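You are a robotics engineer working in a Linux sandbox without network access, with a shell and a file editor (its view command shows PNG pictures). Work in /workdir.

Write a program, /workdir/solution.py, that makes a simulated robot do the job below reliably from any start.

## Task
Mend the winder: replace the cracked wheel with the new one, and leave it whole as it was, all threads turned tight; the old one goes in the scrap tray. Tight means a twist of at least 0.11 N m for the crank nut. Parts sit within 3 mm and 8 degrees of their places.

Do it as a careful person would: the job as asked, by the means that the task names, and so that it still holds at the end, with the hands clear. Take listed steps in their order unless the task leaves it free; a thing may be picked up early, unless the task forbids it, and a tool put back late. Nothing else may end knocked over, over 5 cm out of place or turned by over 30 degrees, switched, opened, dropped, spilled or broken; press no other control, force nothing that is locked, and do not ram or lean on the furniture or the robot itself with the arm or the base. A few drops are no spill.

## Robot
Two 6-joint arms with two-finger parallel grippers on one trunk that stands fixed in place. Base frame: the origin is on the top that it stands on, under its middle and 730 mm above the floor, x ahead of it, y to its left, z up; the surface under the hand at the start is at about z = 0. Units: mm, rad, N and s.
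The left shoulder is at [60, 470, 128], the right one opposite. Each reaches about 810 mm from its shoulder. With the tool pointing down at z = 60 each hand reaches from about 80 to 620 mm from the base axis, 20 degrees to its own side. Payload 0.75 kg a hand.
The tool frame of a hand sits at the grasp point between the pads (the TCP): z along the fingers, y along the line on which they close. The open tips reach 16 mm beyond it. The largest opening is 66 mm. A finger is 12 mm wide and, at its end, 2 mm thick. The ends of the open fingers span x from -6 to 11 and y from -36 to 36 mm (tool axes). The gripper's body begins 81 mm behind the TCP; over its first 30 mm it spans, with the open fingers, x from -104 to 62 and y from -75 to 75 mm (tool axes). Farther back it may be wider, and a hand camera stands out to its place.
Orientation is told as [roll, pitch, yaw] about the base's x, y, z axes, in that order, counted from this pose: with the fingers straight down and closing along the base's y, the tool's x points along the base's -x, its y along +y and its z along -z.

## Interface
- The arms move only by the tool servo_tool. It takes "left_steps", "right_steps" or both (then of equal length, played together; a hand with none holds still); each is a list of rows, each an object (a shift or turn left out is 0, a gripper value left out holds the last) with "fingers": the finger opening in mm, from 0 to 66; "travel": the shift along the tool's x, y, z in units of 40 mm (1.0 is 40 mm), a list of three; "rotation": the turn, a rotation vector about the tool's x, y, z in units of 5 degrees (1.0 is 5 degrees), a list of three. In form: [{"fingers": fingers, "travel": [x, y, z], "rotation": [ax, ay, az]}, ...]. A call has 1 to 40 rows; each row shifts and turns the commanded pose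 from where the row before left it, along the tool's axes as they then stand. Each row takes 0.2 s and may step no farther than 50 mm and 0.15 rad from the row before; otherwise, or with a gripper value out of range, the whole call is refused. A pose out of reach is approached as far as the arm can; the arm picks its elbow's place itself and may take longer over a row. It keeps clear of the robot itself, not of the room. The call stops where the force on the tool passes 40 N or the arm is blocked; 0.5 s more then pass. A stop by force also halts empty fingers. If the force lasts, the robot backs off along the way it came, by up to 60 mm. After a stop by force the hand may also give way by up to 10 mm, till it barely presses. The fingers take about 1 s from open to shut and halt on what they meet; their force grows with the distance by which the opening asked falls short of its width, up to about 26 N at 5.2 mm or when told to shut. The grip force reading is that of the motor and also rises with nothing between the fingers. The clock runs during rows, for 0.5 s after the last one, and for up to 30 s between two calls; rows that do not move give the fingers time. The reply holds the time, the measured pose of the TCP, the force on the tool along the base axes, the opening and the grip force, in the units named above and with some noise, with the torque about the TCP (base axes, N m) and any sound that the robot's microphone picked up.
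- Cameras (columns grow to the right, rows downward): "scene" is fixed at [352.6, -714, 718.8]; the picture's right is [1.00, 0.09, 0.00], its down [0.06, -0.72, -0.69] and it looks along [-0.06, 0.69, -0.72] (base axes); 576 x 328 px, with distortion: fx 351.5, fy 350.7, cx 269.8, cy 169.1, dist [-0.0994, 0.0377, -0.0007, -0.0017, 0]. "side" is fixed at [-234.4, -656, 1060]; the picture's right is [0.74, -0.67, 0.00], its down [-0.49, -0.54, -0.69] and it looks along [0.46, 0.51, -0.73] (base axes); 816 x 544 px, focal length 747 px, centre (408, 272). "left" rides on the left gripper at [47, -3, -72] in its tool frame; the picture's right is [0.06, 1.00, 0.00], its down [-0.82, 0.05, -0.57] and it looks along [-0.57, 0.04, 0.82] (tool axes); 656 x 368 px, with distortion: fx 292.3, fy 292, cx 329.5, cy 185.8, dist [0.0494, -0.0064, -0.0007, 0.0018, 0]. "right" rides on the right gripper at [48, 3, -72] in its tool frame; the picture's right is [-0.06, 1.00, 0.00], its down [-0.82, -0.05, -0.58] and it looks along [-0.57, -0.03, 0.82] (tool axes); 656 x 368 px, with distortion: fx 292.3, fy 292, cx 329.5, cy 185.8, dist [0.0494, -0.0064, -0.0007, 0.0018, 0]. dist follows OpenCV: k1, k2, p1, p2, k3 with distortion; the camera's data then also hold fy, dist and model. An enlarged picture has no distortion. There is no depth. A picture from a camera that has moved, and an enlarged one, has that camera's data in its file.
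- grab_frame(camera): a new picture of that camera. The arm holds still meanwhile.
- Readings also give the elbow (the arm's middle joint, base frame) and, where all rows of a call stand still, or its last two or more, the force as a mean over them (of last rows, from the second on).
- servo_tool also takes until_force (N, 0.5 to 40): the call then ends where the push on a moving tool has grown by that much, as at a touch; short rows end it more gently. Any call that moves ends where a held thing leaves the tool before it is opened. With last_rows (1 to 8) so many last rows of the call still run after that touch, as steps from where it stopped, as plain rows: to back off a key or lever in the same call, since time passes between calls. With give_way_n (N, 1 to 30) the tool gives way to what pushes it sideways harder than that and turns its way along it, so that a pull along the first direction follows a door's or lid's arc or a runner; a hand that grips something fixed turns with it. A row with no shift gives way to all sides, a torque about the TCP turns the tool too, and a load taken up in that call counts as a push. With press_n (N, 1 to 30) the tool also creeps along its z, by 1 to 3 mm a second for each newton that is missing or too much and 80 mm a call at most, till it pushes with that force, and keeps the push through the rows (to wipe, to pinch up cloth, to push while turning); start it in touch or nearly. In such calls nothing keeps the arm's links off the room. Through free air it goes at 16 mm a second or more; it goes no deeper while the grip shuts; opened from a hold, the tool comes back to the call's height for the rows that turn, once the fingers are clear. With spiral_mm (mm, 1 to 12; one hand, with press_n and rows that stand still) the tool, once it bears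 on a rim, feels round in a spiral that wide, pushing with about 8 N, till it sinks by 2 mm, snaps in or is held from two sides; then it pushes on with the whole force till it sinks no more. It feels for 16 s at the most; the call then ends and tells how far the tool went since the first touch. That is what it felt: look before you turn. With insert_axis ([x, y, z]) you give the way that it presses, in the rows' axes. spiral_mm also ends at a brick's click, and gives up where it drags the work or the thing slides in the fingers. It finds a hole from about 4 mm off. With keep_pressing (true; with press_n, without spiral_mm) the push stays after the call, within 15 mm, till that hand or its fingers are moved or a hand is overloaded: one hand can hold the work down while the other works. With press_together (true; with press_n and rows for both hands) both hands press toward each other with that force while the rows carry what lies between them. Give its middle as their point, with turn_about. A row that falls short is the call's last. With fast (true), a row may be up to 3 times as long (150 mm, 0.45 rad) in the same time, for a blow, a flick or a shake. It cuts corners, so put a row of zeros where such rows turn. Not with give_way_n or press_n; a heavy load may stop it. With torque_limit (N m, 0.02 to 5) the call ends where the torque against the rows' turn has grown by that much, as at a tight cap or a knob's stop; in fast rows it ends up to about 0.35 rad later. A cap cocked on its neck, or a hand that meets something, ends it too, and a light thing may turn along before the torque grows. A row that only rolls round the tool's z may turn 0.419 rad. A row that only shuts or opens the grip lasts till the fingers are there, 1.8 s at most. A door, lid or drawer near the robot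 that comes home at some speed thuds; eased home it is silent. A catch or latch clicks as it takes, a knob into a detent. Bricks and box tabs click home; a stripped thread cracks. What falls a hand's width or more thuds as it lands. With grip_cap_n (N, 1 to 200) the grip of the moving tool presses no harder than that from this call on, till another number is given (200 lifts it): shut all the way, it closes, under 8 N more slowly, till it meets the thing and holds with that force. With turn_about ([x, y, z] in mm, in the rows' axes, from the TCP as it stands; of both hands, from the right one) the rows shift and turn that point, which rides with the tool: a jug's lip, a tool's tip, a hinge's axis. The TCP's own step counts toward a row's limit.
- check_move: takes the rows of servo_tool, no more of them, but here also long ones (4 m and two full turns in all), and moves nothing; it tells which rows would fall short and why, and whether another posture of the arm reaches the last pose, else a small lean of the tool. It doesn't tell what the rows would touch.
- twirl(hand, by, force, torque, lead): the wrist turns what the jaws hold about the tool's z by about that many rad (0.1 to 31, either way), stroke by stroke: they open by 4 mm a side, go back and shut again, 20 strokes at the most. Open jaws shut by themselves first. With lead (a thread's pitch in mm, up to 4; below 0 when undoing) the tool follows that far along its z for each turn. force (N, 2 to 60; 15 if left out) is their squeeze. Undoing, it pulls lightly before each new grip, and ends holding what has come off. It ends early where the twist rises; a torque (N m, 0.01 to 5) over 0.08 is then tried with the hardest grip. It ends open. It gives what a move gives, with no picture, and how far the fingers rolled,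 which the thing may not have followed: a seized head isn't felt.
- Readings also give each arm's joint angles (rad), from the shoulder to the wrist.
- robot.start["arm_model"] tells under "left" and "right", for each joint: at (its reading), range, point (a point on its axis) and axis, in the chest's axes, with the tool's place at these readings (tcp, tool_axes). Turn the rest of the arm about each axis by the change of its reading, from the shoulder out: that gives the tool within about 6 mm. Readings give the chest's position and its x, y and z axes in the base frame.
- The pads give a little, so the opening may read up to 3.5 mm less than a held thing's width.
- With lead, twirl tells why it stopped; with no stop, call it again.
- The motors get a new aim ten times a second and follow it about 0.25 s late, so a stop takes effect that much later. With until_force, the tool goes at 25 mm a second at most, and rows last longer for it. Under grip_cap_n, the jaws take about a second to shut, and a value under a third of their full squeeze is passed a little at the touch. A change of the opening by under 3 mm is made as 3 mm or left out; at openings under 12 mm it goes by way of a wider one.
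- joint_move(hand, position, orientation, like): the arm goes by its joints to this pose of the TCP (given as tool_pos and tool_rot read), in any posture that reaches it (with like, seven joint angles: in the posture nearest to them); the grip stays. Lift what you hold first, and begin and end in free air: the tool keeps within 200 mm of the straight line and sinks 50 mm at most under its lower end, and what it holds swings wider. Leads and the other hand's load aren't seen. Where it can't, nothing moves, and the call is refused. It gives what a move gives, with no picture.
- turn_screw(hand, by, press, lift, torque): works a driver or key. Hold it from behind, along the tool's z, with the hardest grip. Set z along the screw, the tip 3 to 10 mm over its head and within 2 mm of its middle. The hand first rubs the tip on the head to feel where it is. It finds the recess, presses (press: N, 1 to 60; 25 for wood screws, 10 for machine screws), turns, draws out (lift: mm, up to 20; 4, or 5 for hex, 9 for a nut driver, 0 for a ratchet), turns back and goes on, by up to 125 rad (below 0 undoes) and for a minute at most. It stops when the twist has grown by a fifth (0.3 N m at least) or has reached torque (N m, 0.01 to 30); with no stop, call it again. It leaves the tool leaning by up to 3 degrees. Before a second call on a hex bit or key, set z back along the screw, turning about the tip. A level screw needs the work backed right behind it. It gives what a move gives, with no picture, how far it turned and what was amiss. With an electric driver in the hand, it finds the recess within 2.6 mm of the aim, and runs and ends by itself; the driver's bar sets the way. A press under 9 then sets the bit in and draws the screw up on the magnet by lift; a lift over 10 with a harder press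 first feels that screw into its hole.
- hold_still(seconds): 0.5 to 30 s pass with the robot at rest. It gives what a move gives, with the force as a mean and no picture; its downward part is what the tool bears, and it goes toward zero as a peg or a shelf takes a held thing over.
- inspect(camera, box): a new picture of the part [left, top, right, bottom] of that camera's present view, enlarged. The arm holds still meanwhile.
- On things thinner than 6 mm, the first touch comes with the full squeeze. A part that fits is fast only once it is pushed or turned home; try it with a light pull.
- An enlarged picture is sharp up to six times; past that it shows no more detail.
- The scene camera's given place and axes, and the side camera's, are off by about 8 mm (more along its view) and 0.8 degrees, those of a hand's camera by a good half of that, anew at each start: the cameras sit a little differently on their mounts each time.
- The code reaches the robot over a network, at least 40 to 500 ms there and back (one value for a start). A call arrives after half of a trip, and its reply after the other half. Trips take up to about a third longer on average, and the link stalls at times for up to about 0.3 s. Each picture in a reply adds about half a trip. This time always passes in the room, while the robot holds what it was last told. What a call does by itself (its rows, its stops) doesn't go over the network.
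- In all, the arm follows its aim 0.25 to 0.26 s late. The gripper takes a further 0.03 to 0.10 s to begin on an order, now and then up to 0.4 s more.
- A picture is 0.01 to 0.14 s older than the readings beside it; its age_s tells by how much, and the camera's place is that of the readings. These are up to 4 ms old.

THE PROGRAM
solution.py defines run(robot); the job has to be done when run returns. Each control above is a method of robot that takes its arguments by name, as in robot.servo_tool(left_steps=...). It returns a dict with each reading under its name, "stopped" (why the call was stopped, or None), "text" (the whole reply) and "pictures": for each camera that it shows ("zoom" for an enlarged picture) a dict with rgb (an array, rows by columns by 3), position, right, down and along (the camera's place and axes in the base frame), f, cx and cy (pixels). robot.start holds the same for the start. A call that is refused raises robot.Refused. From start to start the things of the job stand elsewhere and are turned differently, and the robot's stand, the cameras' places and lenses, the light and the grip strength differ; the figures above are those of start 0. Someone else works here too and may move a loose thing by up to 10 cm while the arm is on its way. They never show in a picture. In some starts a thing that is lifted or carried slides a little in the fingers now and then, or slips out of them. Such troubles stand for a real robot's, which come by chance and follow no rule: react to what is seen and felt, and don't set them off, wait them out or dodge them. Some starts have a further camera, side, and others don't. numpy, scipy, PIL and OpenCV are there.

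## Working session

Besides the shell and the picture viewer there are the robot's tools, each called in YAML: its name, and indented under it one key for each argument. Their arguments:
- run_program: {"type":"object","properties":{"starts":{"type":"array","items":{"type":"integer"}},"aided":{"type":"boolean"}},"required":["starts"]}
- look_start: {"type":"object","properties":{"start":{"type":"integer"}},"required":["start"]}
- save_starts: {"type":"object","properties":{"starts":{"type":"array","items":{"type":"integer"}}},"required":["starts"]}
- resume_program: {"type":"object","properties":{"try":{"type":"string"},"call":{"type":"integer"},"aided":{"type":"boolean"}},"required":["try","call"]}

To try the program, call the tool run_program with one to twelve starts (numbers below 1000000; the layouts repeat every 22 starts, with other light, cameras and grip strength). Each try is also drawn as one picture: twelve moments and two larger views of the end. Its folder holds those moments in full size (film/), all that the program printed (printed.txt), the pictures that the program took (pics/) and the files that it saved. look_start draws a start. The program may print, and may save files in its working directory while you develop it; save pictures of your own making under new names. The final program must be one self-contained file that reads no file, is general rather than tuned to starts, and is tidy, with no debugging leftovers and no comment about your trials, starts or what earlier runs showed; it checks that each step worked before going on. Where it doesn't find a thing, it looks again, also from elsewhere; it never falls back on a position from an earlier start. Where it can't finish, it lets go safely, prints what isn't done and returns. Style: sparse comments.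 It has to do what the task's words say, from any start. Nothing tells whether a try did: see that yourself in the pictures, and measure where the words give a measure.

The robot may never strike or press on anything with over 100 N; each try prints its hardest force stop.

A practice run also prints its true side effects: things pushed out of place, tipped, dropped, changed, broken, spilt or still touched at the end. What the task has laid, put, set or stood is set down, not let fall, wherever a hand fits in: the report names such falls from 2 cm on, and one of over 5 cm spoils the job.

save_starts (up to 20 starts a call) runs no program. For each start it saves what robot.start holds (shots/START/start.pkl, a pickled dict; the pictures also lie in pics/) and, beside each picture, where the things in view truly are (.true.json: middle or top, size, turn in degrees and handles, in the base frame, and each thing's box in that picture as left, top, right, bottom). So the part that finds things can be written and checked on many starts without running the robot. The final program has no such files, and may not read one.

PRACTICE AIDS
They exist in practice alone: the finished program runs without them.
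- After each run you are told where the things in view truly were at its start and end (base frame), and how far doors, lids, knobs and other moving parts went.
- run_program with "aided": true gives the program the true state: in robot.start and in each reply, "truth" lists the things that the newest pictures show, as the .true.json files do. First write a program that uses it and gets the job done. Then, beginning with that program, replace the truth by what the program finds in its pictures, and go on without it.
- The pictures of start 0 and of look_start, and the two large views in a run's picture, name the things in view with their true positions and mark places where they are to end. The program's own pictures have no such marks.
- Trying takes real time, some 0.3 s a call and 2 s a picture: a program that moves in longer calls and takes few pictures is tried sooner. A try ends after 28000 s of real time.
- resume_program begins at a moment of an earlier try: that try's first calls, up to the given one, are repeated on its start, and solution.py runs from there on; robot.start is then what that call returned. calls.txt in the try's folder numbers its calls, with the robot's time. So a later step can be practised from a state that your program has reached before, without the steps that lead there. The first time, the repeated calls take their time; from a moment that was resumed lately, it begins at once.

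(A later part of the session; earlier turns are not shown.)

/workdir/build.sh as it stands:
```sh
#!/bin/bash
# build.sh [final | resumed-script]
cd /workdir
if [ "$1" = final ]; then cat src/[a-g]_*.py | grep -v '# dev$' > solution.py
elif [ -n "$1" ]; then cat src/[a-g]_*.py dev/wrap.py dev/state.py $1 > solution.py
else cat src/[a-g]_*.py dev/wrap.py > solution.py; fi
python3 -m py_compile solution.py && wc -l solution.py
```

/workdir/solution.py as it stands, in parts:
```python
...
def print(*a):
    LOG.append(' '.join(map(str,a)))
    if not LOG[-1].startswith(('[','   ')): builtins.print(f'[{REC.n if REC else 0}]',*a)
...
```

View /workdir/dev/wheel_look.png

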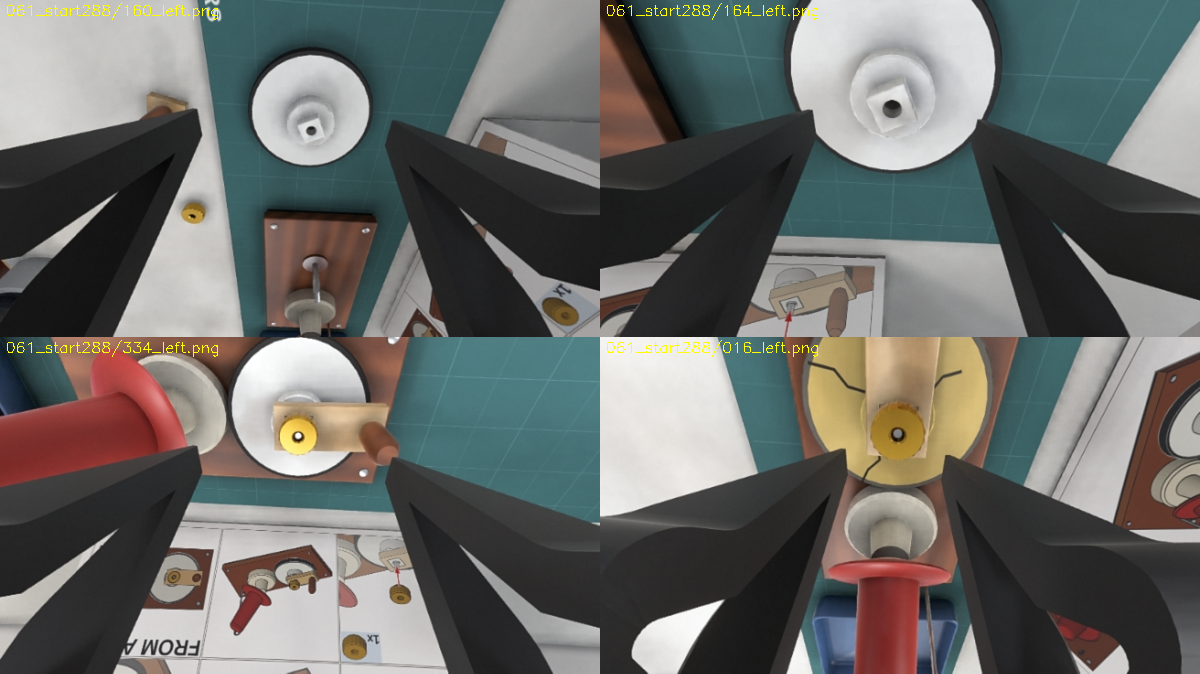

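```bash
cd /workdir && ./build.sh final && cmp solution.py dev/solution_final_v8.py && echo "same as the clean file run before"; python3 -c "
for s in [1000,5021,12346,20001,77777,123457,250010,333333,480012,654321,800019,999983]: print(s%22,end=' ')"
```

```text
2080 solution.py
same as the clean file run before
10 5 4 3 7 15 2 11 16 19 11 17 
```

run_program:
  starts: [1000,5021,12346,20001,77777,123457,250010,333333,480012,654321,800019,999983]

```text
start 1000: the program ran to its end; ended at 569 s after 302 calls; force stops 0; side effects: none; picture: runs/062_start1000/film.png
truly, at the start (base frame, mm): new wheel middle [298.0, 229.0, 27.0], turned -103.0 degrees; crank middle [322.0, 62.0, 84.0], turned 90.0 degrees; crank nut middle [322.0, 40.0, 76.0], turned -90.0 degrees; cracked wheel middle [322.0, 40.0, 49.0], turned -90.0 degrees; scrap tray top [322.0, -260.0, 12.0], turned -90.0 degrees; winder base middle [322.0, -10.0, 87.0], turned -90.0 degrees; parts board middle [322.0, -10.0, 4.0], turned -90.0 degrees; winder leaflet middle [571.0, 33.0, 133.0], turned -94.0 degrees; scrap tray middle [322.0, -260.0, 23.0], turned -90.0 degrees
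truly, at the end (base frame, mm): new wheel middle [320.0, 41.0, 49.0], turned -90.0 degrees; crank middle [320.0, 64.0, 84.0], turned 90.0 degrees; crank nut middle [321.0, 42.0, 76.0], turned 149.0 degrees; cracked wheel middle [328.0, -260.0, 31.0], turned -88.0 degrees; scrap tray top [322.0, -260.0, 12.0], turned -90.0 degrees; scrap tray middle [322.0, -260.0, 23.0], turned -90.0 degrees; winder base middle [321.0, -8.0, 87.0], turned -90.0 degrees; parts board middle [322.0, -10.0, 4.0], turned -90.0 degrees
The winder is mended.

start 5021: the program ran to its end; ended at 437 s after 263 calls; force stops 0; side effects: none; picture: runs/062_start5021/film.png
truly, at the start (base frame, mm): new wheel middle [301.0, 231.0, 27.0], turned -156.0 degrees; crank middle [322.0, 62.0, 84.0], turned 90.0 degrees; crank nut middle [322.0, 40.0, 76.0], turned -90.0 degrees; cracked wheel middle [322.0, 40.0, 49.0], turned -90.0 degrees; scrap tray top [322.0, -260.0, 12.0], turned -90.0 degrees; winder base middle [322.0, -10.0, 87.0], turned -90.0 degrees; scrap tray middle [322.0, -260.0, 23.0], turned -90.0 degrees; parts board middle [322.0, -10.0, 4.0], turned -90.0 degrees; winder leaflet middle [555.0, 5.0, 133.0], turned -90.0 degrees
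truly, at the end (base frame, mm): new wheel middle [321.0, 40.0, 49.0], turned -180.0 degrees; crank middle [321.0, 63.0, 84.0], turned 90.0 degrees; crank nut middle [321.0, 40.0, 76.0], turned 168.0 degrees; cracked wheel middle [329.0, -253.0, 31.0], turned -90.0 degrees; scrap tray top [322.0, -260.0, 12.0], turned -90.0 degrees; scrap tray middle [322.0, -260.0, 23.0], turned -90.0 degrees; winder base middle [321.0, -10.0, 87.0], turned -90.0 degrees; parts board middle [322.0, -10.0, 4.0], turned -90.0 degrees
The winder is mended.

start 12346: the program ran to its end; ended at 490 s after 304 calls; force stops 0; side effects: none; picture: runs/062_start12346/film.png
truly, at the start (base frame, mm): new wheel middle [317.0, 324.0, 27.0], turned 179.0 degrees; crank middle [372.0, 162.0, 84.0], turned 90.0 degrees; crank nut middle [372.0, 140.0, 76.0], turned -90.0 degrees; cracked wheel middle [372.0, 140.0, 49.0], turned -90.0 degrees; scrap tray top [372.0, -160.0, 12.0], turned -90.0 degrees; winder base middle [372.0, 90.0, 87.0], turned -90.0 degrees; parts board middle [372.0, 90.0, 4.0], turned -90.0 degrees; scrap tray middle [372.0, -160.0, 23.0], turned -90.0 degrees; winder leaflet middle [604.0, 120.0, 133.0], turned -88.0 degrees
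truly, at the end (base frame, mm): new wheel middle [371.0, 140.0, 49.0], turned -178.0 degrees; crank middle [370.0, 163.0, 84.0], turned 92.0 degrees; crank nut middle [371.0, 140.0, 76.0], turned -166.0 degrees; cracked wheel middle [373.0, -161.0, 31.0], turned -59.0 degrees; scrap tray top [372.0, -160.0, 12.0], turned -90.0 degrees; thread reel middle [277.0, -490.0, 21.0], turned -90.0 degrees; scrap tray middle [372.0, -160.0, 23.0], turned -90.0 degrees; parts board middle [372.0, 90.0, 4.0], turned -90.0 degrees; winder base middle [371.0, 90.0, 87.0], turned -90.0 degrees
Could not take the cracked wheel off at this go: the cracked wheel slipped out of the fingers.
The winder is mended.

start 20001: the program ran to its end; ended at 676 s after 368 calls; force stops 0; side effects: none; picture: runs/062_start20001/film.png
truly, at the start (base frame, mm): new wheel middle [451.0, 308.0, 27.0], turned -136.0 degrees; crank middle [372.0, 112.0, 84.0], turned 90.0 degrees; crank nut middle [372.0, 90.0, 76.0], turned -90.0 degrees; cracked wheel middle [372.0, 90.0, 49.0], turned -90.0 degrees; scrap tray top [372.0, -210.0, 12.0], turned -90.0 degrees; winder base middle [372.0, 40.0, 87.0], turned -90.0 degrees; parts board middle [372.0, 40.0, 4.0], turned -90.0 degrees; scrap tray middle [372.0, -210.0, 23.0], turned -90.0 degrees; winder leaflet middle [639.0, 40.0, 133.0], turned -90.0 degrees
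truly, at the end (base frame, mm): new wheel middle [371.0, 91.0, 49.0], turned 179.0 degrees; crank middle [371.0, 114.0, 84.0], turned 89.0 degrees; crank nut middle [371.0, 91.0, 76.0], turned 177.0 degrees; cracked wheel middle [377.0, -210.0, 31.0], turned -133.0 degrees; scrap tray top [372.0, -210.0, 12.0], turned -90.0 degrees; scrap tray middle [372.0, -210.0, 23.0], turned -90.0 degrees; thread reel middle [277.0, -540.0, 21.0], turned -90.0 degrees; parts board middle [372.0, 40.0, 4.0], turned -90.0 degrees; winder base middle [371.0, 41.0, 87.0], turned -90.0 degrees
Could not fit the new wheel at this go: the new wheel slipped out of the fingers.
Could not fit the new wheel at this go: the new wheel slipped out of the fingers.
Could not fit the crank at this go: the crank is not held as it should be.
The winder is mended.

start 77777: the program ran to its end; ended at 476 s after 267 calls; force stops 0; side effects: none; picture: runs/062_start77777/film.png
truly, at the start (base frame, mm): new wheel middle [268.0, 235.0, 27.0], turned 80.0 degrees; crank middle [322.0, 62.0, 84.0], turned 90.0 degrees; crank nut middle [322.0, 40.0, 76.0], turned -90.0 degrees; cracked wheel middle [322.0, 40.0, 49.0], turned -90.0 degrees; scrap tray top [322.0, -260.0, 12.0], turned -90.0 degrees; winder base middle [322.0, -10.0, 87.0], turned -90.0 degrees; parts board middle [322.0, -10.0, 4.0], turned -90.0 degrees; scrap tray middle [322.0, -260.0, 23.0], turned -90.0 degrees; winder leaflet middle [579.0, 42.0, 133.0], turned -93.0 degrees
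truly, at the end (base frame, mm): new wheel middle [322.0, 40.0, 49.0], turned 91.0 degrees; crank middle [322.0, 63.0, 84.0], turned 91.0 degrees; crank nut middle [322.0, 40.0, 76.0], turned -172.0 degrees; cracked wheel middle [313.0, -254.0, 31.0], turned -88.0 degrees; scrap tray top [322.0, -260.0, 12.0], turned -90.0 degrees; scrap tray middle [322.0, -260.0, 23.0], turned -90.0 degrees; winder base middle [322.0, -10.0, 87.0], turned -90.0 degrees; parts board middle [322.0, -10.0, 4.0], turned -90.0 degrees
The winder is mended.

start 123457: the program ran to its end; ended at 534 s after 284 calls; force stops 0; side effects: none; picture: runs/062_start123457/film.png
truly, at the start (base frame, mm): new wheel middle [348.0, 177.0, 27.0], turned 17.0 degrees; crank middle [372.0, 12.0, 84.0], turned 90.0 degrees; crank nut middle [372.0, -10.0, 76.0], turned -90.0 degrees; cracked wheel middle [372.0, -10.0, 49.0], turned -90.0 degrees; scrap tray top [372.0, -310.0, 12.0], turned -90.0 degrees; winder base middle [372.0, -60.0, 87.0], turned -90.0 degrees; parts board middle [372.0, -60.0, 4.0], turned -90.0 degrees; scrap tray middle [372.0, -310.0, 23.0], turned -90.0 degrees; winder leaflet middle [630.0, -53.0, 133.0], turned -88.0 degrees
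truly, at the end (base frame, mm): new wheel middle [368.0, -12.0, 49.0], turned 91.0 degrees; crank middle [367.0, 11.0, 84.0], turned 91.0 degrees; crank nut middle [368.0, -12.0, 76.0], turned 101.0 degrees; cracked wheel middle [377.0, -307.0, 31.0], turned -105.0 degrees; scrap tray top [372.0, -310.0, 12.0], turned -90.0 degrees; scrap tray middle [372.0, -310.0, 23.0], turned -90.0 degrees; winder base middle [369.0, -62.0, 87.0], turned -89.0 degrees; parts board middle [372.0, -60.0, 4.0], turned -90.0 degrees; thread reel middle [277.0, -640.0, 21.0], turned -90.0 degrees
The winder is mended.

start 250010: the program ran to its end; ended at 455 s after 287 calls; force stops 0; side effects: none; picture: runs/062_start250010/film.png
truly, at the start (base frame, mm): new wheel middle [350.0, 287.0, 27.0], turned -155.0 degrees; crank middle [372.0, 112.0, 84.0], turned 90.0 degrees; crank nut middle [372.0, 90.0, 76.0], turned -90.0 degrees; cracked wheel middle [372.0, 90.0, 49.0], turned -90.0 degrees; scrap tray top [372.0, -210.0, 12.0], turned -90.0 degrees; winder base middle [372.0, 40.0, 87.0], turned -90.0 degrees; parts board middle [372.0, 40.0, 4.0], turned -90.0 degrees; scrap tray middle [372.0, -210.0, 23.0], turned -90.0 degrees; winder leaflet middle [607.0, 77.0, 133.0], turned -90.0 degrees
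truly, at the end (base frame, mm): new wheel middle [372.0, 89.0, 49.0], turned -179.0 degrees; crank middle [371.0, 112.0, 84.0], turned 91.0 degrees; crank nut middle [372.0, 89.0, 76.0], turned 174.0 degrees; cracked wheel middle [375.0, -211.0, 31.0], turned -135.0 degrees; scrap tray top [372.0, -210.0, 12.0], turned -90.0 degrees; scrap tray middle [372.0, -210.0, 23.0], turned -90.0 degrees; parts board middle [372.0, 40.0, 4.0], turned -90.0 degrees; winder base middle [372.0, 39.0, 87.0], turned -90.0 degrees
The winder is mended.

start 333333: the program ran to its end; ended at 668 s after 392 calls; force stops 0; side effects: none; picture: runs/062_start333333/film.png
truly, at the start (base frame, mm): new wheel middle [328.0, 247.0, 27.0], turned 178.0 degrees; crank middle [322.0, 62.0, 84.0], turned 90.0 degrees; crank nut middle [322.0, 40.0, 76.0], turned -90.0 degrees; cracked wheel middle [322.0, 40.0, 49.0], turned -90.0 degrees; scrap tray top [322.0, -260.0, 12.0], turned -90.0 degrees; winder base middle [322.0, -10.0, 87.0], turned -90.0 degrees; parts board middle [322.0, -10.0, 4.0], turned -90.0 degrees; scrap tray middle [322.0, -260.0, 23.0], turned -90.0 degrees; winder leaflet middle [576.0, -42.0, 133.0], turned -86.0 degrees
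truly, at the end (base frame, mm): new wheel middle [320.0, 42.0, 49.0], turned -179.0 degrees; crank middle [319.0, 65.0, 84.0], turned 91.0 degrees; crank nut middle [319.0, 42.0, 76.0], turned 166.0 degrees; cracked wheel middle [324.0, -257.0, 31.0], turned -83.0 degrees; scrap tray top [322.0, -260.0, 12.0], turned -90.0 degrees; scrap tray middle [322.0, -260.0, 23.0], turned -90.0 degrees; winder base middle [320.0, -8.0, 87.0], turned -89.0 degrees; parts board middle [322.0, -10.0, 4.0], turned -90.0 degrees
Could not take the crank off at this go: the crank slipped out of the fingers.
Could not start the nut on its thread at this go: the nut slipped out of the fingers.
The winder is mended.

start 480012: the program ran to its end; ended at 454 s after 264 calls; force stops 0; side effects: none; picture: runs/062_start480012/film.png
truly, at the start (base frame, mm): new wheel middle [381.0, 214.0, 27.0], turned -112.0 degrees; crank middle [322.0, 62.0, 84.0], turned 90.0 degrees; crank nut middle [322.0, 40.0, 76.0], turned -90.0 degrees; cracked wheel middle [322.0, 40.0, 49.0], turned -90.0 degrees; scrap tray top [322.0, -260.0, 12.0], turned -90.0 degrees; winder base middle [322.0, -10.0, 87.0], turned -90.0 degrees; scrap tray middle [322.0, -260.0, 23.0], turned -90.0 degrees; parts board middle [322.0, -10.0, 4.0], turned -90.0 degrees; winder leaflet middle [586.0, -14.0, 133.0], turned -91.0 degrees
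truly, at the end (base frame, mm): new wheel middle [320.0, 41.0, 49.0], turned -90.0 degrees; crank middle [320.0, 64.0, 84.0], turned 90.0 degrees; crank nut middle [320.0, 42.0, 76.0], turned 135.0 degrees; cracked wheel middle [331.0, -256.0, 31.0], turned -91.0 degrees; scrap tray top [322.0, -260.0, 12.0], turned -90.0 degrees; scrap tray middle [322.0, -260.0, 23.0], turned -90.0 degrees; thread reel middle [227.0, -590.0, 21.0], turned -90.0 degrees; winder base middle [321.0, -8.0, 87.0], turned -90.0 degrees; parts board middle [322.0, -10.0, 4.0], turned -90.0 degrees
The winder is mended.

start 654321: the program ran to its end; ended at 435 s after 263 calls; force stops 0; side effects: none; picture: runs/062_start654321/film.png
truly, at the start (base frame, mm): new wheel middle [443.0, 328.0, 27.0], turned 21.0 degrees; crank middle [372.0, 162.0, 84.0], turned 90.0 degrees; crank nut middle [372.0, 140.0, 76.0], turned -90.0 degrees; cracked wheel middle [372.0, 140.0, 49.0], turned -90.0 degrees; scrap tray top [372.0, -160.0, 12.0], turned -90.0 degrees; winder base middle [372.0, 90.0, 87.0], turned -90.0 degrees; parts board middle [372.0, 90.0, 4.0], turned -90.0 degrees; scrap tray middle [372.0, -160.0, 23.0], turned -90.0 degrees; winder leaflet middle [632.0, 131.0, 133.0], turned -92.0 degrees
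truly, at the end (base frame, mm): new wheel middle [370.0, 141.0, 49.0], turned 2.0 degrees; crank middle [369.0, 164.0, 84.0], turned 92.0 degrees; crank nut middle [370.0, 141.0, 76.0], turned -164.0 degrees; cracked wheel middle [373.0, -161.0, 31.0], turned -135.0 degrees; scrap tray top [372.0, -160.0, 12.0], turned -90.0 degrees; thread reel middle [277.0, -490.0, 21.0], turned -90.0 degrees; scrap tray middle [372.0, -160.0, 23.0], turned -90.0 degrees; winder base middle [370.0, 91.0, 87.0], turned -89.0 degrees; parts board middle [372.0, 90.0, 4.0], turned -90.0 degrees
The winder is mended.

start 800019: the program ran to its end; ended at 642 s after 384 calls; force stops 0; side effects: none; picture: runs/062_start800019/film.png
truly, at the start (base frame, mm): new wheel middle [328.0, 247.0, 27.0], turned 178.0 degrees; crank middle [322.0, 62.0, 84.0], turned 90.0 degrees; crank nut middle [322.0, 40.0, 76.0], turned -90.0 degrees; cracked wheel middle [322.0, 40.0, 49.0], turned -90.0 degrees; scrap tray top [322.0, -260.0, 12.0], turned -90.0 degrees; winder base middle [322.0, -10.0, 87.0], turned -90.0 degrees; scrap tray middle [322.0, -260.0, 23.0], turned -90.0 degrees; parts board middle [322.0, -10.0, 4.0], turned -90.0 degrees; winder leaflet middle [576.0, -42.0, 133.0], turned -86.0 degrees
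truly, at the end (base frame, mm): new wheel middle [322.0, 40.0, 49.0], turned -90.0 degrees; crank middle [321.0, 63.0, 84.0], turned 90.0 degrees; crank nut middle [322.0, 41.0, 76.0], turned -30.0 degrees; cracked wheel middle [321.0, -258.0, 31.0], turned -88.0 degrees; scrap tray top [322.0, -260.0, 12.0], turned -90.0 degrees; scrap tray middle [322.0, -260.0, 23.0], turned -90.0 degrees; winder base middle [322.0, -9.0, 87.0], turned -90.0 degrees; thread reel middle [227.0, -590.0, 21.0], turned -90.0 degrees; parts board middle [322.0, -10.0, 4.0], turned -90.0 degrees
Could not start the nut on its thread at this go: the nut slipped out of the fingers.
The winder is mended.

start 999983: the program ran to its end; ended at 496 s after 275 calls; force stops 0; side effects: none; picture: runs/062_start999983/film.png
truly, at the start (base frame, mm): new wheel middle [408.0, 163.0, 27.0], turned -175.0 degrees; crank middle [322.0, 12.0, 84.0], turned 90.0 degrees; crank nut middle [322.0, -10.0, 76.0], turned -90.0 degrees; cracked wheel middle [322.0, -10.0, 49.0], turned -90.0 degrees; scrap tray top [322.0, -310.0, 12.0], turned -90.0 degrees; winder base middle [322.0, -60.0, 87.0], turned -90.0 degrees; parts board middle [322.0, -60.0, 4.0], turned -90.0 degrees; scrap tray middle [322.0, -310.0, 23.0], turned -90.0 degrees; winder leaflet middle [589.0, -60.0, 133.0], turned -90.0 degrees
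truly, at the end (base frame, mm): new wheel middle [322.0, -11.0, 49.0], turned -180.0 degrees; crank middle [322.0, 12.0, 84.0], turned 90.0 degrees; crank nut middle [322.0, -10.0, 76.0], turned 165.0 degrees; cracked wheel middle [324.0, -309.0, 31.0], turned -88.0 degrees; scrap tray top [322.0, -310.0, 12.0], turned -90.0 degrees; scrap tray middle [322.0, -310.0, 23.0], turned -90.0 degrees; winder base middle [322.0, -60.0, 87.0], turned -90.0 degrees; parts board middle [322.0, -60.0, 4.0], turned -90.0 degrees; thread reel middle [227.0, -640.0, 21.0], turned -90.0 degrees
The winder is mended.
```

View /workdir/runs/062_start20001/film.png

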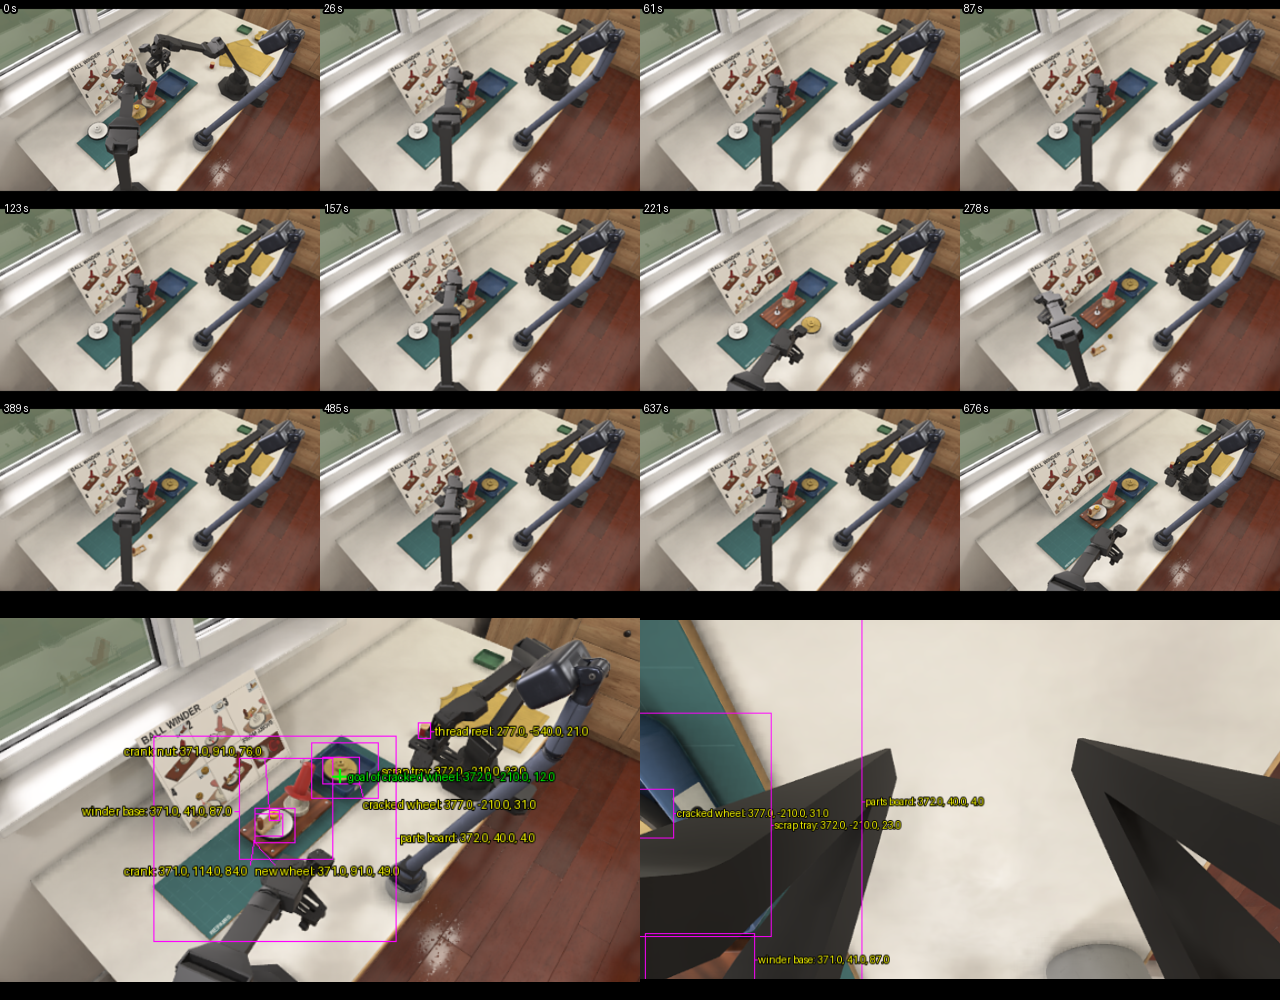

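```bash
cd /workdir && cmp solution.py runs/062_start20001/solution.py && cmp solution.py runs/058_start244/solution.py && echo "delivered file = file tried"; grep -nE "open\(|pickle|truth|say\(|report\(|imwrite|# dev" solution.py | wc -l; cat runs/058_start*/printed.txt runs/062_start*/printed.txt | sort | uniq -c; grep -l "slipped" runs/058_start*/printed.txt runs/062_start*/printed.txt | wc -l
```

```text
delivered file = file tried
0
      1 Could not fit the crank at this go: the crank is not held as it should be.
      2 Could not fit the new wheel at this go: the new wheel slipped out of the fingers.
      1 Could not start the nut on its thread at this go: the nut is askew in the fingers.
      4 Could not start the nut on its thread at this go: the nut slipped out of the fingers.
      1 Could not take the cracked wheel off at this go: the cracked wheel slipped out of the fingers.
      1 Could not take the crank off at this go: the crank slipped out of the fingers.
      1 Could not take the nut off at this go: the nut slipped out of the fingers.
     24 The winder is mended.
6
```

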